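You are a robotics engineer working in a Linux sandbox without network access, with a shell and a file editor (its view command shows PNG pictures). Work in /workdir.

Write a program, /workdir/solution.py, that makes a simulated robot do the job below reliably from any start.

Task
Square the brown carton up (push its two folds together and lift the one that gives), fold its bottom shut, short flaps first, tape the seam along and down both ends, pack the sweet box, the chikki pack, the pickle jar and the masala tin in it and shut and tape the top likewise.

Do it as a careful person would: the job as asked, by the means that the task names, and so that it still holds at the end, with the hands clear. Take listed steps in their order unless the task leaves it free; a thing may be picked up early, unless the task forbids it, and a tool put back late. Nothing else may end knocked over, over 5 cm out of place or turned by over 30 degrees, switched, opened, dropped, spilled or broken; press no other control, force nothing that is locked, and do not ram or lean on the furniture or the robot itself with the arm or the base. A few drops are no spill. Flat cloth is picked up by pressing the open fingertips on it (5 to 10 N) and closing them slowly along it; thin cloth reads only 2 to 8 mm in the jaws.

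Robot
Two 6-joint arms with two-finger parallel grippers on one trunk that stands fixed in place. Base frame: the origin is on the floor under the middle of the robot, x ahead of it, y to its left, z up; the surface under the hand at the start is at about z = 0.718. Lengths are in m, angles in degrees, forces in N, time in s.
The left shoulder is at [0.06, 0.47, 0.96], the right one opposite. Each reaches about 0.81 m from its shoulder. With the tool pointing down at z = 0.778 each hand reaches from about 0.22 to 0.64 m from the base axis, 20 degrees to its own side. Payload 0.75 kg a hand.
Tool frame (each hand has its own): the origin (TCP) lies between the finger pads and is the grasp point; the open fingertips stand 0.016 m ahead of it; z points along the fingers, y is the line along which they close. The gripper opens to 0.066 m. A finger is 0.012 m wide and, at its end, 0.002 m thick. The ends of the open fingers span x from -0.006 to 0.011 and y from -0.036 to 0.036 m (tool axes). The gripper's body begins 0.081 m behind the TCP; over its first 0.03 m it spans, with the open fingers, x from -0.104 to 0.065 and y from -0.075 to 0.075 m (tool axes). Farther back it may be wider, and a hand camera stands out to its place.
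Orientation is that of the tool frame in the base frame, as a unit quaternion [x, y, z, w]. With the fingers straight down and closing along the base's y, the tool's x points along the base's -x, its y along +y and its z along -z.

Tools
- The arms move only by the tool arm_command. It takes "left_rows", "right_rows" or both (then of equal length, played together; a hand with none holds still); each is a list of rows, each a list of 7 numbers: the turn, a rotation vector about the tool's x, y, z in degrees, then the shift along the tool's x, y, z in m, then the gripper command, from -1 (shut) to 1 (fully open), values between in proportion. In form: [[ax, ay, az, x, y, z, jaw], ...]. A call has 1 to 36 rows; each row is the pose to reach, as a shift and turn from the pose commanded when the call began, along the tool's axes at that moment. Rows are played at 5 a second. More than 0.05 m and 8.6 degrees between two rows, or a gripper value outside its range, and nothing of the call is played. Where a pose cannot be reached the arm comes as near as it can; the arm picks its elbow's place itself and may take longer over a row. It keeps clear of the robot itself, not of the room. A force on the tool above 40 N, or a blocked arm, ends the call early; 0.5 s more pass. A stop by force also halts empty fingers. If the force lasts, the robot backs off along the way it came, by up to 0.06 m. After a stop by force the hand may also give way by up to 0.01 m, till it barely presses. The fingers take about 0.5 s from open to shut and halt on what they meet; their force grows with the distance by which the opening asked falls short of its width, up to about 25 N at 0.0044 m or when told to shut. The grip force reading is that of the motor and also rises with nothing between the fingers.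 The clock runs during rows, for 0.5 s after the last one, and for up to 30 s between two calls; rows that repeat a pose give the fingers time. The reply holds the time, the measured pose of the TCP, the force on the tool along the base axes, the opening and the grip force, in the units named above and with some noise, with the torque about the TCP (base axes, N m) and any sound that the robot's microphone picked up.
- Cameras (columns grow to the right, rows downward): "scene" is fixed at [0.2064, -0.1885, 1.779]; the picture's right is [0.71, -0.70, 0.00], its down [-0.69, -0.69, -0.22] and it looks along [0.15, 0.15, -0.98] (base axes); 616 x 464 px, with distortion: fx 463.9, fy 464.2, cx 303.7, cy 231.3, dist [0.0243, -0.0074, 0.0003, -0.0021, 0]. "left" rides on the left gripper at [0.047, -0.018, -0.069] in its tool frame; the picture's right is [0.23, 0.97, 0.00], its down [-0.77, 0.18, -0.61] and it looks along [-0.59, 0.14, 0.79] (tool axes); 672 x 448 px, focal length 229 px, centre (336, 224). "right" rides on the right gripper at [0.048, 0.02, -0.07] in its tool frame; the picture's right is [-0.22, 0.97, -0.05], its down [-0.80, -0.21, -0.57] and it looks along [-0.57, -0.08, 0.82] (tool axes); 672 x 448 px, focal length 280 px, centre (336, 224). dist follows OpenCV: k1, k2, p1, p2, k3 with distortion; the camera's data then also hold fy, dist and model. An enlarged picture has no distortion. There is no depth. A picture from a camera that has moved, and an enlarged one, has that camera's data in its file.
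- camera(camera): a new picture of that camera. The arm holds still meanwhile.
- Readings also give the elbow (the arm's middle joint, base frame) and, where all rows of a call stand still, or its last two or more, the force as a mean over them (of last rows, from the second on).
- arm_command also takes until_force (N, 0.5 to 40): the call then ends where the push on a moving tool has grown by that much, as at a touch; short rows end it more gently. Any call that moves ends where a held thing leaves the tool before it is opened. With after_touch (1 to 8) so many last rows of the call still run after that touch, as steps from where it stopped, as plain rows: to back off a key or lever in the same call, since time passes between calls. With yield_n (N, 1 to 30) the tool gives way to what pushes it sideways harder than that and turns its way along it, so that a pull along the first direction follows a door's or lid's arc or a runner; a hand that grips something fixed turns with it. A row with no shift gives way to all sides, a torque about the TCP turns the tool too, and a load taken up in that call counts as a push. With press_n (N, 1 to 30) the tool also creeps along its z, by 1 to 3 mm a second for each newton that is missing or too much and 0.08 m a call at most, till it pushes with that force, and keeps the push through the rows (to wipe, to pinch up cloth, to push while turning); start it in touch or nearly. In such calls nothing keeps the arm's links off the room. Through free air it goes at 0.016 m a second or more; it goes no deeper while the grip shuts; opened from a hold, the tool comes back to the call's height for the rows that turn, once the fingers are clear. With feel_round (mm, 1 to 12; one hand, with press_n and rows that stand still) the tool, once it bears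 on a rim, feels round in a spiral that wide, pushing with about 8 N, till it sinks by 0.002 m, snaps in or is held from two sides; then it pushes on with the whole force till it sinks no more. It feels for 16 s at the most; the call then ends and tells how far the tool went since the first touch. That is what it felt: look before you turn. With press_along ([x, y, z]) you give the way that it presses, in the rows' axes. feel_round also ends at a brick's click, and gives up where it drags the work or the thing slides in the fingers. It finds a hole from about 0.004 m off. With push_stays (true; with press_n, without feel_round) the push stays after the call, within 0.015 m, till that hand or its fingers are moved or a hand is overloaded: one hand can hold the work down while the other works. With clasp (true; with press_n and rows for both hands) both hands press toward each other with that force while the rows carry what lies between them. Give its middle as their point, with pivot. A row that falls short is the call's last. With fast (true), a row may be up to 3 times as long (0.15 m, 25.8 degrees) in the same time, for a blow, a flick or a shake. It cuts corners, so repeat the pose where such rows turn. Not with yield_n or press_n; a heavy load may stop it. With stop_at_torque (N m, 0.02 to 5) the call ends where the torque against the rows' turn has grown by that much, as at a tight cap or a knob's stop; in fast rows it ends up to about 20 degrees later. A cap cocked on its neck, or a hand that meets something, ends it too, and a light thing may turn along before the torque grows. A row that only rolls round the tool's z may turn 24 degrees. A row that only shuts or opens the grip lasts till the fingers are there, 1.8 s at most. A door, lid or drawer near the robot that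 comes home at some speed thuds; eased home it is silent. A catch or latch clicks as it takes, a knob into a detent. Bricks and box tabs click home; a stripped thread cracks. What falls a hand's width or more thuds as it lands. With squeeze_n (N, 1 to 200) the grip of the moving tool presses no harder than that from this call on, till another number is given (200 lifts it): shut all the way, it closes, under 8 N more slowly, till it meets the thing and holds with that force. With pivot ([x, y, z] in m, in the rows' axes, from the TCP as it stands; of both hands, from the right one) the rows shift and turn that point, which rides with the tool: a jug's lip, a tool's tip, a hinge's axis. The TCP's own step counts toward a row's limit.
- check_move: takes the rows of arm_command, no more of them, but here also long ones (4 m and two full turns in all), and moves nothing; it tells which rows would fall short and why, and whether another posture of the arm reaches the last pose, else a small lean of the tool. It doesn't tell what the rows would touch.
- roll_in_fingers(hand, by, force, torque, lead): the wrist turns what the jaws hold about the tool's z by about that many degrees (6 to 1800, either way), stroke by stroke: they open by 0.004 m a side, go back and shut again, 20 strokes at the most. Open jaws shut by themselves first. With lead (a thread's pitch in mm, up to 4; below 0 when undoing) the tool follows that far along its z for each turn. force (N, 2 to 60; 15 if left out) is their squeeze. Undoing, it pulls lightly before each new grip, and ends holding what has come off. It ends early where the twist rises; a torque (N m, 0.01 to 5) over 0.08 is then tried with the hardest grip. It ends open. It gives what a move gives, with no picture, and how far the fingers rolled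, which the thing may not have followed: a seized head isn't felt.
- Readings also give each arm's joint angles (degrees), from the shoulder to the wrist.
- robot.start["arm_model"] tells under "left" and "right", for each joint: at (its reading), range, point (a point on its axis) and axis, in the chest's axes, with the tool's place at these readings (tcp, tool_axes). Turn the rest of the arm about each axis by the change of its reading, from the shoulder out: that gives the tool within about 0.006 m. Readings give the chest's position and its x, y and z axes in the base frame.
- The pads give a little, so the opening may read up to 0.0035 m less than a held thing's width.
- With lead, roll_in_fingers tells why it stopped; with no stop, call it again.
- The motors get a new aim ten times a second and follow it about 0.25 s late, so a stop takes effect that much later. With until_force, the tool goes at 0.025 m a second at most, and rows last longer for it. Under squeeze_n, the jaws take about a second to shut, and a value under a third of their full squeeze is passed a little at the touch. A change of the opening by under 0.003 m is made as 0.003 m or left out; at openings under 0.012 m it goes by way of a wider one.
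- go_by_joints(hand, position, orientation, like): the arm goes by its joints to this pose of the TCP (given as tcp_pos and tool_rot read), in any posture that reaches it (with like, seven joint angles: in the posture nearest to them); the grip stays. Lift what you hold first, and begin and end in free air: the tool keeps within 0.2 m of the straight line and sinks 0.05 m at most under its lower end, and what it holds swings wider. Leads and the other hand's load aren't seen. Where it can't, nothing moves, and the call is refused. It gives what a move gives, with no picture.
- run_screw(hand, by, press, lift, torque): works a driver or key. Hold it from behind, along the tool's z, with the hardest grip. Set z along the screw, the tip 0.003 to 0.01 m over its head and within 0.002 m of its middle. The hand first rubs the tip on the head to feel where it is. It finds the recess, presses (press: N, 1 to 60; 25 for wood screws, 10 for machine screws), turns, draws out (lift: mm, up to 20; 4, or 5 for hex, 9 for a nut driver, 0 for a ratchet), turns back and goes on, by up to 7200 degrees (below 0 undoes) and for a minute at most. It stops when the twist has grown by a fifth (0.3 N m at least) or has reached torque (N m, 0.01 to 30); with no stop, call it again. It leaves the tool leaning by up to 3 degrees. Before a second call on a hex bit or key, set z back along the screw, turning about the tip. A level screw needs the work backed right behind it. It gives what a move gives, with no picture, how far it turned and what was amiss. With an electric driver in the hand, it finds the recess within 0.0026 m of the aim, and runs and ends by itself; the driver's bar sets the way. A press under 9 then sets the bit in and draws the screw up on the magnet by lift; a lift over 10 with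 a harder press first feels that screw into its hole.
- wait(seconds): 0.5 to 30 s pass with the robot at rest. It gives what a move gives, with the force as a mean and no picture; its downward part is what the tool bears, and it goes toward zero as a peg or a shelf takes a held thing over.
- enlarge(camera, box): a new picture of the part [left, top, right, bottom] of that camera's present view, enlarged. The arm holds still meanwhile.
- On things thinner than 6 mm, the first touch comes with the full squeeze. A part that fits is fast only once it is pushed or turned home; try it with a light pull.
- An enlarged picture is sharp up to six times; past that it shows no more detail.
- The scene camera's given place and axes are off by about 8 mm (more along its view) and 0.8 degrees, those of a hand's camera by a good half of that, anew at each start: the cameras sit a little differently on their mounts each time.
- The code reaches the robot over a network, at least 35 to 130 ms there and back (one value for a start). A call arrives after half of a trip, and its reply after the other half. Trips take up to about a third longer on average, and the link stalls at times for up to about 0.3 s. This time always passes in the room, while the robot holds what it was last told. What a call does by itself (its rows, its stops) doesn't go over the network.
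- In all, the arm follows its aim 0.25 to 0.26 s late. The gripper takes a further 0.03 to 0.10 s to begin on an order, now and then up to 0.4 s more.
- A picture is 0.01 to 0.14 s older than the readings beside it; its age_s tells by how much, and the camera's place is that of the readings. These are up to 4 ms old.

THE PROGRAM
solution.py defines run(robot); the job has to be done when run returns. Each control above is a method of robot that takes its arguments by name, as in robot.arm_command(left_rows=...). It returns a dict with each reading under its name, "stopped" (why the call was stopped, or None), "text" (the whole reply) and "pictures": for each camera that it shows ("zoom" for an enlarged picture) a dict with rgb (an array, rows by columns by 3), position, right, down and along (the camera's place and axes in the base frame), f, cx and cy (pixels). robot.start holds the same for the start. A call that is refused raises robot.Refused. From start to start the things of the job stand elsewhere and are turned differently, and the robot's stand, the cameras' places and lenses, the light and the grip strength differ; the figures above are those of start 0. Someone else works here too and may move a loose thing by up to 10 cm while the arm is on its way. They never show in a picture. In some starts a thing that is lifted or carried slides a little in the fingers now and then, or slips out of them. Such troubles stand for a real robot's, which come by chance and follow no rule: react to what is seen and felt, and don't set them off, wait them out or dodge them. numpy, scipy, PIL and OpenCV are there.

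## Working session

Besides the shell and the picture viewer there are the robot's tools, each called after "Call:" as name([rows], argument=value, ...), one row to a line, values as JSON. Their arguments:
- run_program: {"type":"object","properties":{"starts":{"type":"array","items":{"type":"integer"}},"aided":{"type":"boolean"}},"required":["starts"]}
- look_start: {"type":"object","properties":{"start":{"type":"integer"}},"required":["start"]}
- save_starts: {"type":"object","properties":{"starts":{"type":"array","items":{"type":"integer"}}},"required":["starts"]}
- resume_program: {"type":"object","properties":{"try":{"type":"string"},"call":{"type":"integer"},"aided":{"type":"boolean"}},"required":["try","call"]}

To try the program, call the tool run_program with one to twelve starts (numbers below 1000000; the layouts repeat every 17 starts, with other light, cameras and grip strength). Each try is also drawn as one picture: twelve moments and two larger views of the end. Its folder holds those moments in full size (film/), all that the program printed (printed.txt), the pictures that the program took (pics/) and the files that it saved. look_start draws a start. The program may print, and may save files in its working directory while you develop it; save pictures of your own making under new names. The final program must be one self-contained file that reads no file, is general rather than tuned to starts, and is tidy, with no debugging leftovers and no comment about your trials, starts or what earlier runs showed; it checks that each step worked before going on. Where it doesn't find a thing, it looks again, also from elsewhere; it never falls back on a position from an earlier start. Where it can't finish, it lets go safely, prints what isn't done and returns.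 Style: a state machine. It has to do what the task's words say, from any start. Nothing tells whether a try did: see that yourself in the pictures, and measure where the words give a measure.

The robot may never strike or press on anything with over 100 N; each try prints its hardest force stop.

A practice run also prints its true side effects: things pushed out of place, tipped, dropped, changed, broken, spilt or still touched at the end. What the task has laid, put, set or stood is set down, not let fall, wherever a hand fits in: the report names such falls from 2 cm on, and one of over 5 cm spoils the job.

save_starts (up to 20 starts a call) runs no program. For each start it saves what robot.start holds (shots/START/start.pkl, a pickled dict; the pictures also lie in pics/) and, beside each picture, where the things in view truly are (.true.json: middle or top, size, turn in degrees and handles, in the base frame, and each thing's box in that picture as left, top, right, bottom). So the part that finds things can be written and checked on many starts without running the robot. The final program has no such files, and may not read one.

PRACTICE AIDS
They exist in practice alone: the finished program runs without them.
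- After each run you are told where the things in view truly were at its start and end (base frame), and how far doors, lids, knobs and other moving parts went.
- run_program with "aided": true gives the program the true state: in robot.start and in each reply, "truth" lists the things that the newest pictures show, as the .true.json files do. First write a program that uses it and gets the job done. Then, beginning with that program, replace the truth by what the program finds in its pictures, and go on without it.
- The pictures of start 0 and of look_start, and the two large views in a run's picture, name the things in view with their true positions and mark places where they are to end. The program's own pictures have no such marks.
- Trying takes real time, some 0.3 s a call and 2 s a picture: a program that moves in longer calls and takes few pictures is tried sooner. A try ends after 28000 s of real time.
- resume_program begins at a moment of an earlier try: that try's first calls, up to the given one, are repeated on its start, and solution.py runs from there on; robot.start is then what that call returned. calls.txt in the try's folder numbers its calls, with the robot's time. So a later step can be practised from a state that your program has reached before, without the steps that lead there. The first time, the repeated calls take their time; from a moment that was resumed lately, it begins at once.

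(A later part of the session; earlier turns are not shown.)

Call:
run_program(starts=[104,108,110,111,117,114,115,118,222,245,224,253], aided=true)

```text
start 104: the program ran to its end; ended at 124 s after 55 calls; force stops 0; side effects: none; picture: runs/074_start104/film.png
truly, at the start (base frame, m): brown carton middle [0.467, -0.07, 0.713], turned -84.0 degrees; sweet box middle [0.398, 0.142, 0.728], turned 170.0 degrees; brown carton inside top [0.418, -0.075, 0.79], turned -84.0 degrees; chikki pack middle [0.403, 0.253, 0.725], turned 167.0 degrees; pickle jar middle [0.27, 0.347, 0.74], turned 69.0 degrees; masala tin middle [0.287, 0.13, 0.734], turned -77.0 degrees; brown carton left bottom flap middle [0.374, -0.044, 0.719], turned to 0.0 degrees (shut 90.0, open 0.0); brown carton front bottom flap middle [0.374, -0.079, 0.713], turned to 0.0 degrees (shut 90.0, open 0.0); brown carton left wall middle [0.464, -0.035, 0.719], turned to 2.0 degrees (shut 90.0, open 0.0); brown carton back bottom flap middle [0.388, -0.228, 0.722], turned to 0.0 degrees (shut 90.0, open 0.0); brown carton left top flap middle [0.553, -0.027, 0.719], turned to 0.0 degrees (shut 90.0, open 0.0); brown carton front top flap middle [0.561, -0.061, 0.713], turned to 0.0 degrees (shut 90.0, open 0.0); brown carton back wall middle [0.482, -0.219, 0.722], turned to 178.0 degrees (shut 90.0, open 0.0); brown carton back top flap middle [0.575, -0.21, 0.722], turned to 0.0 degrees (shut 90.0, open 0.0)
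truly, at the end (base frame, m): brown carton middle [0.467, -0.07, 0.713], turned -84.0 degrees; sweet box middle [0.398, 0.142, 0.728], turned 170.0 degrees; brown carton inside top [0.418, -0.075, 0.79], turned -84.0 degrees; chikki pack middle [0.403, 0.253, 0.725], turned 167.0 degrees; pickle jar middle [0.27, 0.347, 0.74], turned 69.0 degrees; masala tin middle [0.287, 0.13, 0.734], turned -77.0 degrees; red tape gun middle [0.501, -0.436, 0.74], turned 9.0 degrees
truly, parts that move: brown carton left bottom flap turns from 90 (shut) to 0 (open) degrees: 0 at the start, 0 to 0 on the way, 0 at the end; brown carton front bottom flap turns from 90 (shut) to 0 (open) degrees: 0 at the start, 0 to 0 on the way, 0 at the end; brown carton left wall turns from 90 (shut) to 0 (open) degrees: 2 at the start, 2 to 2 on the way, 2 at the end; brown carton back bottom flap turns from 90 (shut) to 0 (open) degrees: 0 at the start, 0 to 0 on the way, 0 at the end; brown carton left top flap turns from 90 (shut) to 0 (open) degrees: 0 at the start, 0 to 0 on the way, 0 at the end; brown carton front top flap turns from 90 (shut) to 0 (open) degrees: 0 at the start, 0 to 0 on the way, 0 at the end; brown carton back wall turns from 90 (shut) to 0 (open) degrees: 178 at the start, 178 to 178 on the way, 178 at the end; brown carton back top flap turns from 90 (shut) to 0 (open) degrees: 0 at the start, 0 to 0 on the way, 0 at the end

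start 108: the program ran to its end; ended at 120 s after 53 calls; force stops 0; side effects: none; picture: runs/074_start108/film.png
truly, at the start (base frame, m): brown carton middle [0.367, -0.234, 0.715], turned -87.0 degrees; sweet box middle [0.343, 0.214, 0.732], turned 165.0 degrees; brown carton inside top [0.317, -0.236, 0.792], turned -87.0 degrees; chikki pack middle [0.452, -0.001, 0.729], turned -155.0 degrees; pickle jar middle [0.335, 0.06, 0.744], turned 174.0 degrees; masala tin middle [0.316, -0.046, 0.738], turned 146.0 degrees; brown carton back wall middle [0.375, -0.383, 0.724], turned to 178.0 degrees (shut 90.0, open 0.0); brown carton back bottom flap middle [0.281, -0.389, 0.724], turned to 0.0 degrees (shut 90.0, open 0.0); brown carton left wall middle [0.365, -0.199, 0.722], turned to 2.0 degrees (shut 90.0, open 0.0); brown carton front bottom flap middle [0.273, -0.239, 0.715], turned to 0.0 degrees (shut 90.0, open 0.0); brown carton back top flap middle [0.469, -0.378, 0.724], turned to 0.0 degrees (shut 90.0, open 0.0); brown carton left bottom flap middle [0.275, -0.204, 0.722], turned to 0.0 degrees (shut 90.0, open 0.0); brown carton front top flap middle [0.46, -0.228, 0.715], turned to 0.0 degrees (shut 90.0, open 0.0); brown carton left top flap middle [0.454, -0.194, 0.722], turned to 0.0 degrees (shut 90.0, open 0.0); leaflet middle [0.686, -0.353, 0.846], turned -100.0 degrees; red tape gun middle [0.32, -0.668, 0.742], turned 67.0 degrees
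truly, at the end (base frame, m): sweet box middle [0.343, 0.214, 0.732], turned 165.0 degrees; brown carton inside top [0.317, -0.236, 0.792], turned -87.0 degrees; chikki pack middle [0.452, -0.001, 0.729], turned -155.0 degrees; pickle jar middle [0.335, 0.06, 0.744], turned 174.0 degrees; masala tin middle [0.316, -0.046, 0.738], turned 146.0 degrees; red tape gun middle [0.32, -0.668, 0.742], turned 67.0 degrees; brown carton back wall middle [0.375, -0.383, 0.724], turned to 178.0 degrees (shut 90.0, open 0.0); brown carton back bottom flap middle [0.281, -0.389, 0.724], turned to 0.0 degrees (shut 90.0, open 0.0)
truly, parts that move: brown carton back wall turns from 90 (shut) to 0 (open) degrees: 178 at the start, 178 to 178 on the way, 178 at the end; brown carton back bottom flap turns from 90 (shut) to 0 (open) degrees: 0 at the start, 0 to 0 on the way, 0 at the end; brown carton left wall turns from 90 (shut) to 0 (open) degrees: 2 at the start, 2 to 2 on the way, 2 at the end; brown carton front bottom flap turns from 90 (shut) to 0 (open) degrees: 0 at the start, 0 to 0 on the way, 0 at the end; brown carton back top flap turns from 90 (shut) to 0 (open) degrees: 0 at the start, 0 to 0 on the way, 0 at the end; brown carton left bottom flap turns from 90 (shut) to 0 (open) degrees: 0 at the start, 0 to 0 on the way, 0 at the end; brown carton front top flap turns from 90 (shut) to 0 (open) degrees: 0 at the start, 0 to 0 on the way, 0 at the end; brown carton left top flap turns from 90 (shut) to 0 (open) degrees: 0 at the start, 0 to 0 on the way, 0 at the end

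start 110: the program ran to its end; ended at 126 s after 57 calls; force stops 0; side effects: none; picture: runs/074_start110/film.png
truly, at the start (base frame, m): brown carton middle [0.489, -0.191, 0.724], turned -106.0 degrees; sweet box middle [0.403, 0.234, 0.741], turned -42.0 degrees; brown carton inside top [0.441, -0.178, 0.801], turned -106.0 degrees; chikki pack middle [0.501, 0.071, 0.736], turned -10.0 degrees; pickle jar middle [0.513, -0.029, 0.753], turned -113.0 degrees; masala tin middle [0.311, 0.059, 0.744], turned -114.0 degrees; brown carton back bottom flap middle [0.358, -0.31, 0.733], turned to 0.0 degrees (shut 90.0, open 0.0); brown carton front bottom flap middle [0.399, -0.166, 0.724], turned to 0.0 degrees (shut 90.0, open 0.0); brown carton left bottom flap middle [0.412, -0.133, 0.731], turned to 0.0 degrees (shut 90.0, open 0.0); brown carton back wall middle [0.448, -0.336, 0.733], turned to 178.0 degrees (shut 90.0, open 0.0); brown carton left wall middle [0.499, -0.158, 0.731], turned to 2.0 degrees (shut 90.0, open 0.0); brown carton back top flap middle [0.539, -0.361, 0.733], turned to 0.0 degrees (shut 90.0, open 0.0); brown carton front top flap middle [0.579, -0.217, 0.724], turned to 0.0 degrees (shut 90.0, open 0.0); brown carton left top flap middle [0.585, -0.182, 0.731], turned to 0.0 degrees (shut 90.0, open 0.0)
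truly, at the end (base frame, m): brown carton middle [0.489, -0.191, 0.724], turned -106.0 degrees; sweet box middle [0.403, 0.234, 0.741], turned -42.0 degrees; brown carton inside top [0.441, -0.178, 0.801], turned -106.0 degrees; chikki pack middle [0.501, 0.071, 0.736], turned -10.0 degrees; pickle jar middle [0.513, -0.029, 0.753], turned -113.0 degrees; masala tin middle [0.311, 0.059, 0.744], turned -114.0 degrees; red tape gun middle [0.487, -0.589, 0.751], turned -1.0 degrees
truly, parts that move: brown carton back bottom flap turns from 90 (shut) to 0 (open) degrees: 0 at the start, 0 to 0 on the way, 0 at the end; brown carton front bottom flap turns from 90 (shut) to 0 (open) degrees: 0 at the start, 0 to 0 on the way, 0 at the end; brown carton left bottom flap turns from 90 (shut) to 0 (open) degrees: 0 at the start, 0 to 0 on the way, 0 at the end; brown carton back wall turns from 90 (shut) to 0 (open) degrees: 178 at the start, 178 to 178 on the way, 178 at the end; brown carton left wall turns from 90 (shut) to 0 (open) degrees: 2 at the start, 2 to 2 on the way, 2 at the end; brown carton back top flap turns from 90 (shut) to 0 (open) degrees: 0 at the start, 0 to 0 on the way, 0 at the end; brown carton front top flap turns from 90 (shut) to 0 (open) degrees: 0 at the start, 0 to 0 on the way, 0 at the end; brown carton left top flap turns from 90 (shut) to 0 (open) degrees: 0 at the start, 0 to 0 on the way, 0 at the end

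start 111: the program ran to its end; ended at 121 s after 58 calls; force stops 0; side effects: none; picture: runs/074_start111/film.png
truly, at the start (base frame, m): brown carton middle [0.404, -0.128, 0.723], turned -53.0 degrees; sweet box middle [0.448, 0.233, 0.741], turned 128.0 degrees; brown carton inside top [0.364, -0.158, 0.8], turned -53.0 degrees; chikki pack middle [0.581, 0.071, 0.737], turned -64.0 degrees; pickle jar middle [0.313, 0.077, 0.748], turned 162.0 degrees; masala tin middle [0.342, 0.239, 0.746], turned -35.0 degrees; brown carton left wall middle [0.382, -0.1, 0.73], turned to 2.0 degrees (shut 90.0, open 0.0); brown carton left bottom flap middle [0.311, -0.155, 0.73], turned to 0.0 degrees (shut 90.0, open 0.0); brown carton front bottom flap middle [0.329, -0.185, 0.723], turned to 0.0 degrees (shut 90.0, open 0.0); brown carton back wall middle [0.494, -0.248, 0.733], turned to 178.0 degrees (shut 90.0, open 0.0); brown carton back bottom flap middle [0.419, -0.305, 0.733], turned to 0.0 degrees (shut 90.0, open 0.0); brown carton left top flap middle [0.454, -0.046, 0.73], turned to 0.0 degrees (shut 90.0, open 0.0); brown carton front top flap middle [0.478, -0.072, 0.723], turned to 0.0 degrees (shut 90.0, open 0.0); brown carton right bottom flap middle [0.444, -0.33, 0.726], turned to -0.0 degrees (shut 90.0, open 0.0); brown carton back top flap middle [0.569, -0.191, 0.733], turned to 0.0 degrees (shut 90.0, open 0.0); red tape gun middle [0.356, -0.467, 0.751], turned -58.0 degrees
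truly, at the end (base frame, m): sweet box middle [0.448, 0.233, 0.741], turned 128.0 degrees; brown carton inside top [0.364, -0.158, 0.8], turned -53.0 degrees; chikki pack middle [0.581, 0.071, 0.737], turned -64.0 degrees; pickle jar middle [0.313, 0.077, 0.748], turned 162.0 degrees; masala tin middle [0.342, 0.239, 0.746], turned -35.0 degrees; brown carton left bottom flap middle [0.311, -0.155, 0.73], turned to 0.0 degrees (shut 90.0, open 0.0); brown carton front bottom flap middle [0.329, -0.185, 0.723], turned to 0.0 degrees (shut 90.0, open 0.0); brown carton back bottom flap middle [0.419, -0.305, 0.733], turned to 0.0 degrees (shut 90.0, open 0.0); brown carton left wall middle [0.382, -0.1, 0.73], turned to 2.0 degrees (shut 90.0, open 0.0)
truly, parts that move: brown carton left wall turns from 90 (shut) to 0 (open) degrees: 2 at the start, 2 to 2 on the way, 2 at the end; brown carton left bottom flap turns from 90 (shut) to 0 (open) degrees: 0 at the start, 0 to 0 on the way, 0 at the end; brown carton front bottom flap turns from 90 (shut) to 0 (open) degrees: 0 at the start, 0 to 0 on the way, 0 at the end; brown carton back wall turns from 90 (shut) to 0 (open) degrees: 178 at the start, 178 to 178 on the way, 178 at the end; brown carton back bottom flap turns from 90 (shut) to 0 (open) degrees: 0 at the start, 0 to 0 on the way, 0 at the end; brown carton left top flap turns from 90 (shut) to 0 (open) degrees: 0 at the start, 0 to 0 on the way, 0 at the end; brown carton front top flap turns from 90 (shut) to 0 (open) degrees: 0 at the start, 0 to 0 on the way, 0 at the end; brown carton right bottom flap turns from 90 (shut) to 0 (open) degrees: -0 at the start, -0 to -0 on the way, -0 at the end

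start 117: the program ran to its end; ended at 120 s after 51 calls; force stops 0; side effects: none; picture: runs/074_start117/film.png
truly, at the start (base frame, m): brown carton middle [0.335, -0.193, 0.727], turned -95.0 degrees; sweet box middle [0.401, 0.081, 0.744], turned -108.0 degrees; brown carton inside top [0.286, -0.189, 0.804], turned -95.0 degrees; chikki pack middle [0.55, 0.261, 0.74], turned -111.0 degrees; pickle jar middle [0.592, 0.032, 0.756], turned 100.0 degrees; masala tin middle [0.318, 0.06, 0.747], turned 114.0 degrees; brown carton left wall middle [0.339, -0.158, 0.734], turned to 2.0 degrees (shut 90.0, open 0.0); brown carton back wall middle [0.322, -0.342, 0.736], turned to 178.0 degrees (shut 90.0, open 0.0); brown carton front top flap middle [0.429, -0.201, 0.727], turned to 0.0 degrees (shut 90.0, open 0.0); brown carton left top flap middle [0.428, -0.166, 0.734], turned to 0.0 degrees (shut 90.0, open 0.0); brown carton back top flap middle [0.416, -0.351, 0.736], turned to 0.0 degrees (shut 90.0, open 0.0); brown carton front bottom flap middle [0.242, -0.185, 0.727], turned to 0.0 degrees (shut 90.0, open 0.0); brown carton left bottom flap middle [0.249, -0.15, 0.734], turned to 0.0 degrees (shut 90.0, open 0.0); brown carton back bottom flap middle [0.229, -0.334, 0.736], turned to 0.0 degrees (shut 90.0, open 0.0); brown carton right wall middle [0.319, -0.378, 0.73], turned to 2.0 degrees (shut 90.0, open 0.0); brown carton right top flap middle [0.409, -0.385, 0.73], turned to -0.0 degrees (shut 90.0, open 0.0)
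truly, at the end (base frame, m): sweet box middle [0.401, 0.081, 0.744], turned -108.0 degrees; brown carton inside top [0.286, -0.189, 0.804], turned -95.0 degrees; chikki pack middle [0.55, 0.261, 0.74], turned -111.0 degrees; pickle jar middle [0.592, 0.032, 0.756], turned 100.0 degrees; masala tin middle [0.318, 0.06, 0.747], turned 114.0 degrees; brown carton back wall middle [0.322, -0.342, 0.736], turned to 178.0 degrees (shut 90.0, open 0.0); brown carton back top flap middle [0.416, -0.351, 0.736], turned to 0.0 degrees (shut 90.0, open 0.0); brown carton right wall middle [0.319, -0.378, 0.73], turned to 2.0 degrees (shut 90.0, open 0.0); brown carton right top flap middle [0.409, -0.385, 0.73], turned to -0.0 degrees (shut 90.0, open 0.0); brown carton back bottom flap middle [0.229, -0.334, 0.736], turned to 0.0 degrees (shut 90.0, open 0.0); brown carton right bottom flap middle [0.23, -0.369, 0.73], turned to -0.0 degrees (shut 90.0, open 0.0)
truly, parts that move: brown carton left wall turns from 90 (shut) to 0 (open) degrees: 2 at the start, 2 to 2 on the way, 2 at the end; brown carton back wall turns from 90 (shut) to 0 (open) degrees: 178 at the start, 178 to 178 on the way, 178 at the end; brown carton front top flap turns from 90 (shut) to 0 (open) degrees: 0 at the start, 0 to 0 on the way, 0 at the end; brown carton left top flap turns from 90 (shut) to 0 (open) degrees: 0 at the start, 0 to 0 on the way, 0 at the end; brown carton back top flap turns from 90 (shut) to 0 (open) degrees: 0 at the start, 0 to 0 on the way, 0 at the end; brown carton front bottom flap turns from 90 (shut) to 0 (open) degrees: 0 at the start, 0 to 0 on the way, 0 at the end; brown carton left bottom flap turns from 90 (shut) to 0 (open) degrees: 0 at the start, 0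 to 0 on the way, 0 at the end; brown carton back bottom flap turns from 90 (shut) to 0 (open) degrees: 0 at the start, 0 to 0 on the way, 0 at the end

start 114: the program ran to its end; ended at 119 s after 49 calls; force stops 0; side effects: none; picture: runs/074_start114/film.png
truly, at the start (base frame, m): brown carton middle [0.365, -0.094, 0.731], turned -38.0 degrees; sweet box middle [0.495, 0.121, 0.747], turned 17.0 degrees; brown carton inside top [0.334, -0.133, 0.808], turned -38.0 degrees; chikki pack middle [0.457, 0.24, 0.743], turned 83.0 degrees; pickle jar middle [0.375, 0.214, 0.759], turned 87.0 degrees; masala tin middle [0.323, 0.075, 0.754], turned -172.0 degrees; brown carton left wall middle [0.337, -0.073, 0.738], turned to 2.0 degrees (shut 90.0, open 0.0); brown carton left bottom flap middle [0.281, -0.143, 0.738], turned to 0.0 degrees (shut 90.0, open 0.0); brown carton front bottom flap middle [0.307, -0.168, 0.731], turned to 0.0 degrees (shut 90.0, open 0.0); brown carton left top flap middle [0.393, -0.002, 0.738], turned to 0.0 degrees (shut 90.0, open 0.0); brown carton front top flap middle [0.423, -0.021, 0.731], turned to 0.0 degrees (shut 90.0, open 0.0); brown carton back wall middle [0.482, -0.187, 0.74], turned to 178.0 degrees (shut 90.0, open 0.0); brown carton back bottom flap middle [0.424, -0.261, 0.74], turned to 0.0 degrees (shut 90.0, open 0.0); brown carton back top flap middle [0.54, -0.113, 0.74], turned to 0.0 degrees (shut 90.0, open 0.0)
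truly, at the end (base frame, m): brown carton middle [0.365, -0.094, 0.731], turned -38.0 degrees; sweet box middle [0.495, 0.121, 0.747], turned 17.0 degrees; brown carton inside top [0.334, -0.133, 0.808], turned -38.0 degrees; chikki pack middle [0.457, 0.24, 0.743], turned 83.0 degrees; pickle jar middle [0.375, 0.214, 0.759], turned 87.0 degrees; masala tin middle [0.323, 0.075, 0.754], turned -172.0 degrees; red tape gun middle [0.427, -0.561, 0.758], turned 20.0 degrees
truly, parts that move: brown carton left wall turns from 90 (shut) to 0 (open) degrees: 2 at the start, 2 to 2 on the way, 2 at the end; brown carton left bottom flap turns from 90 (shut) to 0 (open) degrees: 0 at the start, 0 to 0 on the way, 0 at the end; brown carton front bottom flap turns from 90 (shut) to 0 (open) degrees: 0 at the start, 0 to 0 on the way, 0 at the end; brown carton left top flap turns from 90 (shut) to 0 (open) degrees: 0 at the start, 0 to 0 on the way, 0 at the end; brown carton front top flap turns from 90 (shut) to 0 (open) degrees: 0 at the start, 0 to 0 on the way, 0 at the end; brown carton back wall turns from 90 (shut) to 0 (open) degrees: 178 at the start, 178 to 178 on the way, 178 at the end; brown carton back bottom flap turns from 90 (shut) to 0 (open) degrees: 0 at the start, 0 to 0 on the way, 0 at the end; brown carton back top flap turns from 90 (shut) to 0 (open) degrees: 0 at the start, 0 to 0 on the way, 0 at the end

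start 115: the program ran to its end; ended at 119 s after 53 calls; force stops 0; side effects: none; picture: runs/074_start115/film.png
truly, at the start (base frame, m): brown carton middle [0.452, -0.009, 0.727], turned -82.0 degrees; sweet box middle [0.499, 0.338, 0.744], turned 19.0 degrees; brown carton inside top [0.403, -0.016, 0.804], turned -82.0 degrees; chikki pack middle [0.317, 0.323, 0.74], turned 97.0 degrees; pickle jar middle [0.397, 0.206, 0.752], turned -170.0 degrees; masala tin middle [0.298, 0.195, 0.749], turned -173.0 degrees; brown carton left bottom flap middle [0.358, 0.013, 0.734], turned to 0.0 degrees (shut 90.0, open 0.0); brown carton front bottom flap middle [0.359, -0.022, 0.727], turned to 0.0 degrees (shut 90.0, open 0.0); brown carton left wall middle [0.447, 0.026, 0.734], turned to 2.0 degrees (shut 90.0, open 0.0); brown carton back bottom flap middle [0.38, -0.17, 0.736], turned to 0.0 degrees (shut 90.0, open 0.0); brown carton left top flap middle [0.536, 0.039, 0.734], turned to 0.0 degrees (shut 90.0, open 0.0); brown carton back wall middle [0.473, -0.157, 0.736], turned to 178.0 degrees (shut 90.0, open 0.0); brown carton front top flap middle [0.545, 0.004, 0.727], turned to 0.0 degrees (shut 90.0, open 0.0); brown carton back top flap middle [0.566, -0.144, 0.736], turned to 0.0 degrees (shut 90.0, open 0.0)
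truly, at the end (base frame, m): brown carton middle [0.452, -0.009, 0.727], turned -82.0 degrees; sweet box middle [0.499, 0.338, 0.744], turned 19.0 degrees; brown carton inside top [0.403, -0.016, 0.804], turned -82.0 degrees; chikki pack middle [0.317, 0.323, 0.74], turned 97.0 degrees; pickle jar middle [0.397, 0.206, 0.752], turned -170.0 degrees; masala tin middle [0.298, 0.195, 0.749], turned -173.0 degrees; red tape gun middle [0.492, -0.376, 0.754], turned 27.0 degrees
truly, parts that move: brown carton left bottom flap turns from 90 (shut) to 0 (open) degrees: 0 at the start, 0 to 0 on the way, 0 at the end; brown carton front bottom flap turns from 90 (shut) to 0 (open) degrees: 0 at the start, 0 to 0 on the way, 0 at the end; brown carton left wall turns from 90 (shut) to 0 (open) degrees: 2 at the start, 2 to 2 on the way, 2 at the end; brown carton back bottom flap turns from 90 (shut) to 0 (open) degrees: 0 at the start, 0 to 0 on the way, 0 at the end; brown carton left top flap turns from 90 (shut) to 0 (open) degrees: 0 at the start, 0 to 0 on the way, 0 at the end; brown carton back wall turns from 90 (shut) to 0 (open) degrees: 178 at the start, 178 to 178 on the way, 178 at the end; brown carton front top flap turns from 90 (shut) to 0 (open) degrees: 0 at the start, 0 to 0 on the way, 0 at the end; brown carton back top flap turns from 90 (shut) to 0 (open) degrees: 0 at the start, 0 to 0 on the way, 0 at the end

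start 118: the program ran to its end; ended at 121 s after 54 calls; force stops 0; side effects: none; picture: runs/074_start118/film.png
truly, at the start (base frame, m): brown carton middle [0.394, -0.093, 0.716], turned -82.0 degrees; sweet box middle [0.416, 0.066, 0.732], turned -168.0 degrees; brown carton inside top [0.344, -0.1, 0.793], turned -82.0 degrees; chikki pack middle [0.444, 0.218, 0.728], turned -6.0 degrees; pickle jar middle [0.286, 0.163, 0.744], turned 24.0 degrees; masala tin middle [0.553, 0.075, 0.737], turned -136.0 degrees; brown carton left bottom flap middle [0.3, -0.071, 0.723], turned to 0.0 degrees (shut 90.0, open 0.0); brown carton front bottom flap middle [0.301, -0.106, 0.716], turned to 0.0 degrees (shut 90.0, open 0.0); brown carton left wall middle [0.389, -0.058, 0.723], turned to 2.0 degrees (shut 90.0, open 0.0); brown carton back bottom flap middle [0.321, -0.255, 0.725], turned to 0.0 degrees (shut 90.0, open 0.0); brown carton back wall middle [0.414, -0.242, 0.725], turned to 178.0 degrees (shut 90.0, open 0.0); brown carton left top flap middle [0.478, -0.046, 0.723], turned to 0.0 degrees (shut 90.0, open 0.0); brown carton front top flap middle [0.487, -0.08, 0.716], turned to 0.0 degrees (shut 90.0, open 0.0); brown carton back top flap middle [0.507, -0.229, 0.725], turned to 0.0 degrees (shut 90.0, open 0.0)
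truly, at the end (base frame, m): brown carton middle [0.394, -0.093, 0.716], turned -82.0 degrees; sweet box middle [0.416, 0.066, 0.732], turned -168.0 degrees; brown carton inside top [0.344, -0.1, 0.793], turned -82.0 degrees; chikki pack middle [0.444, 0.218, 0.728], turned -6.0 degrees; pickle jar middle [0.286, 0.163, 0.744], turned 24.0 degrees; masala tin middle [0.553, 0.075, 0.737], turned -136.0 degrees
truly, parts that move: brown carton left bottom flap turns from 90 (shut) to 0 (open) degrees: 0 at the start, 0 to 0 on the way, 0 at the end; brown carton front bottom flap turns from 90 (shut) to 0 (open) degrees: 0 at the start, 0 to 0 on the way, 0 at the end; brown carton left wall turns from 90 (shut) to 0 (open) degrees: 2 at the start, 2 to 2 on the way, 2 at the end; brown carton back bottom flap turns from 90 (shut) to 0 (open) degrees: 0 at the start, 0 to 0 on the way, 0 at the end; brown carton back wall turns from 90 (shut) to 0 (open) degrees: 178 at the start, 178 to 178 on the way, 178 at the end; brown carton left top flap turns from 90 (shut) to 0 (open) degrees: 0 at the start, 0 to 0 on the way, 0 at the end; brown carton front top flap turns from 90 (shut) to 0 (open) degrees: 0 at the start, 0 to 0 on the way, 0 at the end; brown carton back top flap turns from 90 (shut) to 0 (open) degrees: 0 at the start, 0 to 0 on the way, 0 at the end

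start 222: the program ran to its end; ended at 120 s after 55 calls; force stops 0; side effects: none; picture: runs/074_start222/film.png
truly, at the start (base frame, m): brown carton middle [0.385, -0.137, 0.714], turned -73.0 degrees; sweet box middle [0.473, 0.232, 0.731], turned -130.0 degrees; brown carton inside top [0.337, -0.151, 0.791], turned -73.0 degrees; chikki pack middle [0.352, 0.102, 0.726], turned 86.0 degrees; pickle jar middle [0.338, 0.236, 0.741], turned 166.0 degrees; masala tin middle [0.51, 0.071, 0.734], turned -53.0 degrees; brown carton left bottom flap middle [0.288, -0.129, 0.721], turned to 0.0 degrees (shut 90.0, open 0.0); brown carton left wall middle [0.374, -0.103, 0.721], turned to 2.0 degrees (shut 90.0, open 0.0); brown carton front bottom flap middle [0.295, -0.164, 0.714], turned to 0.0 degrees (shut 90.0, open 0.0); brown carton left top flap middle [0.46, -0.077, 0.721], turned to 0.0 degrees (shut 90.0, open 0.0); brown carton back bottom flap middle [0.339, -0.307, 0.723], turned to 0.0 degrees (shut 90.0, open 0.0); brown carton front top flap middle [0.474, -0.109, 0.714], turned to 0.0 degrees (shut 90.0, open 0.0); brown carton back wall middle [0.428, -0.28, 0.723], turned to 178.0 degrees (shut 90.0, open 0.0); brown carton right bottom flap middle [0.353, -0.34, 0.717], turned to -0.0 degrees (shut 90.0, open 0.0); brown carton right wall middle [0.439, -0.314, 0.717], turned to 2.0 degrees (shut 90.0, open 0.0); brown carton back top flap middle [0.518, -0.252, 0.723], turned to 0.0 degrees (shut 90.0, open 0.0)
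truly, at the end (base frame, m): sweet box middle [0.473, 0.232, 0.731], turned -130.0 degrees; brown carton inside top [0.337, -0.151, 0.791], turned -73.0 degrees; chikki pack middle [0.352, 0.102, 0.726], turned 86.0 degrees; pickle jar middle [0.338, 0.236, 0.741], turned 166.0 degrees; masala tin middle [0.51, 0.071, 0.734], turned -53.0 degrees; brown carton back bottom flap middle [0.339, -0.307, 0.723], turned to 0.0 degrees (shut 90.0, open 0.0); brown carton left bottom flap middle [0.288, -0.129, 0.721], turned to 0.0 degrees (shut 90.0, open 0.0); brown carton front bottom flap middle [0.295, -0.164, 0.714], turned to 0.0 degrees (shut 90.0, open 0.0)
truly, parts that move: brown carton left bottom flap turns from 90 (shut) to 0 (open) degrees: 0 at the start, 0 to 0 on the way, 0 at the end; brown carton left wall turns from 90 (shut) to 0 (open) degrees: 2 at the start, 2 to 2 on the way, 2 at the end; brown carton front bottom flap turns from 90 (shut) to 0 (open) degrees: 0 at the start, 0 to 0 on the way, 0 at the end; brown carton left top flap turns from 90 (shut) to 0 (open) degrees: 0 at the start, 0 to 0 on the way, 0 at the end; brown carton back bottom flap turns from 90 (shut) to 0 (open) degrees: 0 at the start, 0 to 0 on the way, 0 at the end; brown carton front top flap turns from 90 (shut) to 0 (open) degrees: 0 at the start, 0 to 0 on the way, 0 at the end; brown carton back wall turns from 90 (shut) to 0 (open) degrees: 178 at the start, 178 to 178 on the way, 178 at the end; brown carton right bottom flap turns from 90 (shut) to 0 (open) degrees: -0 at the start, -0 to -0 on the way, -0 at the end

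start 245: the program ran to its end; ended at 113 s after 50 calls; force stops 0; side effects: none; picture: runs/074_start245/film.png
truly, at the start (base frame, m): brown carton middle [0.349, -0.116, 0.714], turned -117.0 degrees; sweet box middle [0.434, 0.293, 0.729], turned -114.0 degrees; brown carton inside top [0.305, -0.093, 0.791], turned -117.0 degrees; chikki pack middle [0.531, 0.052, 0.727], turned 132.0 degrees; pickle jar middle [0.368, 0.134, 0.74], turned -144.0 degrees; masala tin middle [0.332, 0.326, 0.734], turned -161.0 degrees; brown carton left wall middle [0.365, -0.085, 0.72], turned to 2.0 degrees (shut 90.0, open 0.0); brown carton left bottom flap middle [0.285, -0.044, 0.72], turned to 0.0 degrees (shut 90.0, open 0.0); brown carton front bottom flap middle [0.266, -0.073, 0.714], turned to 0.0 degrees (shut 90.0, open 0.0); brown carton left top flap middle [0.445, -0.126, 0.72], turned to 0.0 degrees (shut 90.0, open 0.0); brown carton front top flap middle [0.433, -0.159, 0.714], turned to 0.0 degrees (shut 90.0, open 0.0); brown carton back wall middle [0.281, -0.25, 0.723], turned to 178.0 degrees (shut 90.0, open 0.0); brown carton back bottom flap middle [0.198, -0.207, 0.723], turned to 0.0 degrees (shut 90.0, open 0.0); brown carton back top flap middle [0.365, -0.292, 0.723], turned to 0.0 degrees (shut 90.0, open 0.0); brown carton right wall middle [0.265, -0.281, 0.717], turned to 2.0 degrees (shut 90.0, open 0.0); brown carton right top flap middle [0.346, -0.322, 0.717], turned to -0.0 degrees (shut 90.0, open 0.0)
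truly, at the end (base frame, m): sweet box middle [0.434, 0.293, 0.729], turned -114.0 degrees; brown carton inside top [0.305, -0.093, 0.791], turned -117.0 degrees; chikki pack middle [0.531, 0.052, 0.727], turned 132.0 degrees; pickle jar middle [0.368, 0.134, 0.74], turned -144.0 degrees; masala tin middle [0.332, 0.326, 0.734], turned -161.0 degrees; red tape gun middle [0.283, -0.528, 0.741], turned -77.0 degrees
truly, parts that move: brown carton left wall turns from 90 (shut) to 0 (open) degrees: 2 at the start, 2 to 2 on the way, 2 at the end; brown carton left bottom flap turns from 90 (shut) to 0 (open) degrees: 0 at the start, 0 to 0 on the way, 0 at the end; brown carton front bottom flap turns from 90 (shut) to 0 (open) degrees: 0 at the start, 0 to 0 on the way, 0 at the end; brown carton left top flap turns from 90 (shut) to 0 (open) degrees: 0 at the start, 0 to 0 on the way, 0 at the end; brown carton front top flap turns from 90 (shut) to 0 (open) degrees: 0 at the start, 0 to 0 on the way, 0 at the end; brown carton back wall turns from 90 (shut) to 0 (open) degrees: 178 at the start, 178 to 178 on the way, 178 at the end; brown carton back bottom flap turns from 90 (shut) to 0 (open) degrees: 0 at the start, 0 to 0 on the way, 0 at the end; brown carton back top flap turns from 90 (shut) to 0 (open) degrees: 0 at the start, 0 to 0 on the way, 0 at the end

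start 224: the program ran to its end; ended at 115 s after 50 calls; force stops 0; side effects: none; picture: runs/074_start224/film.png
truly, at the start (base frame, m): brown carton middle [0.3, -0.236, 0.719], turned -107.0 degrees; sweet box middle [0.39, 0.087, 0.735], turned 22.0 degrees; brown carton inside top [0.253, -0.221, 0.796], turned -107.0 degrees; chikki pack middle [0.502, 0.004, 0.73], turned -170.0 degrees; pickle jar middle [0.365, 0.273, 0.746], turned 153.0 degrees; masala tin middle [0.415, -0.011, 0.741], turned 92.0 degrees; brown carton front top flap middle [0.39, -0.264, 0.719], turned to 0.0 degrees (shut 90.0, open 0.0); brown carton left top flap middle [0.396, -0.229, 0.726], turned to 0.0 degrees (shut 90.0, open 0.0); brown carton back top flap middle [0.345, -0.407, 0.728], turned to 0.0 degrees (shut 90.0, open 0.0); brown carton left wall middle [0.31, -0.202, 0.726], turned to 2.0 degrees (shut 90.0, open 0.0); brown carton back wall middle [0.255, -0.379, 0.728], turned to 178.0 degrees (shut 90.0, open 0.0); brown carton left bottom flap middle [0.224, -0.176, 0.726], turned to 0.0 degrees (shut 90.0, open 0.0); red tape gun middle [0.34, -0.58, 0.746], turned 1.0 degrees; leaflet middle [0.7, -0.212, 0.85], turned -100.0 degrees
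truly, at the end (base frame, m): brown carton middle [0.3, -0.236, 0.719], turned -107.0 degrees; sweet box middle [0.39, 0.087, 0.735], turned 22.0 degrees; brown carton inside top [0.253, -0.221, 0.796], turned -107.0 degrees; chikki pack middle [0.502, 0.004, 0.73], turned -170.0 degrees; pickle jar middle [0.365, 0.273, 0.746], turned 153.0 degrees; masala tin middle [0.415, -0.011, 0.741], turned 92.0 degrees; red tape gun middle [0.34, -0.58, 0.746], turned 1.0 degrees; brown carton back top flap middle [0.345, -0.407, 0.728], turned to 0.0 degrees (shut 90.0, open 0.0)
truly, parts that move: brown carton front top flap turns from 90 (shut) to 0 (open) degrees: 0 at the start, 0 to 0 on the way, 0 at the end; brown carton left top flap turns from 90 (shut) to 0 (open) degrees: 0 at the start, 0 to 0 on the way, 0 at the end; brown carton back top flap turns from 90 (shut) to 0 (open) degrees: 0 at the start, 0 to 0 on the way, 0 at the end; brown carton left wall turns from 90 (shut) to 0 (open) degrees: 2 at the start, 2 to 2 on the way, 2 at the end; brown carton back wall turns from 90 (shut) to 0 (open) degrees: 178 at the start, 178 to 178 on the way, 178 at the end; brown carton left bottom flap turns from 90 (shut) to 0 (open) degrees: 0 at the start, 0 to 0 on the way, 0 at the end; brown carton front bottom flap turns from 90 (shut) to 0 (open) degrees: 0 at the start, 0 to 0 on the way, 0 at the end; brown carton back bottom flap turns from 90 (shut) to 0 (open) degrees: 0 at the start, 0 to 0 on the way, 0 at the end

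start 253: the program ran to its end; ended at 120 s after 51 calls; force stops 0; side effects: none; picture: runs/074_start253/film.png
truly, at the start (base frame, m): brown carton middle [0.335, -0.193, 0.727], turned -95.0 degrees; sweet box middle [0.401, 0.081, 0.744], turned -108.0 degrees; brown carton inside top [0.286, -0.189, 0.804], turned -95.0 degrees; chikki pack middle [0.55, 0.261, 0.74], turned -111.0 degrees; pickle jar middle [0.592, 0.032, 0.756], turned 100.0 degrees; masala tin middle [0.318, 0.06, 0.747], turned 114.0 degrees; brown carton back top flap middle [0.416, -0.351, 0.736], turned to 0.0 degrees (shut 90.0, open 0.0); brown carton back wall middle [0.322, -0.342, 0.736], turned to 178.0 degrees (shut 90.0, open 0.0); brown carton front top flap middle [0.429, -0.201, 0.727], turned to 0.0 degrees (shut 90.0, open 0.0); brown carton back bottom flap middle [0.229, -0.334, 0.736], turned to 0.0 degrees (shut 90.0, open 0.0); brown carton left top flap middle [0.428, -0.166, 0.734], turned to 0.0 degrees (shut 90.0, open 0.0); brown carton left wall middle [0.339, -0.158, 0.734], turned to 2.0 degrees (shut 90.0, open 0.0); brown carton front bottom flap middle [0.242, -0.185, 0.727], turned to 0.0 degrees (shut 90.0, open 0.0); brown carton left bottom flap middle [0.249, -0.15, 0.734], turned to 0.0 degrees (shut 90.0, open 0.0); red tape gun middle [0.44, -0.599, 0.754], turned 42.0 degrees
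truly, at the end (base frame, m): brown carton middle [0.335, -0.193, 0.727], turned -95.0 degrees; sweet box middle [0.401, 0.081, 0.744], turned -108.0 degrees; brown carton inside top [0.286, -0.189, 0.804], turned -95.0 degrees; chikki pack middle [0.55, 0.261, 0.74], turned -111.0 degrees; pickle jar middle [0.592, 0.032, 0.756], turned 100.0 degrees; masala tin middle [0.318, 0.06, 0.747], turned 114.0 degrees; red tape gun middle [0.44, -0.599, 0.754], turned 42.0 degrees; brown carton back top flap middle [0.416, -0.351, 0.736], turned to 0.0 degrees (shut 90.0, open 0.0); brown carton back wall middle [0.322, -0.342, 0.736], turned to 178.0 degrees (shut 90.0, open 0.0)
truly, parts that move: brown carton back top flap turns from 90 (shut) to 0 (open) degrees: 0 at the start, 0 to 0 on the way, 0 at the end; brown carton back wall turns from 90 (shut) to 0 (open) degrees: 178 at the start, 178 to 178 on the way, 178 at the end; brown carton front top flap turns from 90 (shut) to 0 (open) degrees: 0 at the start, 0 to 0 on the way, 0 at the end; brown carton back bottom flap turns from 90 (shut) to 0 (open) degrees: 0 at the start, 0 to 0 on the way, 0 at the end; brown carton left top flap turns from 90 (shut) to 0 (open) degrees: 0 at the start, 0 to 0 on the way, 0 at the end; brown carton left wall turns from 90 (shut) to 0 (open) degrees: 2 at the start, 2 to 2 on the way, 2 at the end; brown carton front bottom flap turns from 90 (shut) to 0 (open) degrees: 0 at the start, 0 to 0 on the way, 0 at the end; brown carton left bottom flap turns from 90 (shut) to 0 (open) degrees: 0 at the start, 0 to 0 on the way, 0 at the end
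```

```bash
cd /workdir && tail -25 runs/074_start104/printed.txt | cut -c1-250; grep -a '!!' runs/074_start1{08,10}/printed.txt | head -5 | cut -c1-250
```

```text
(no output)
```

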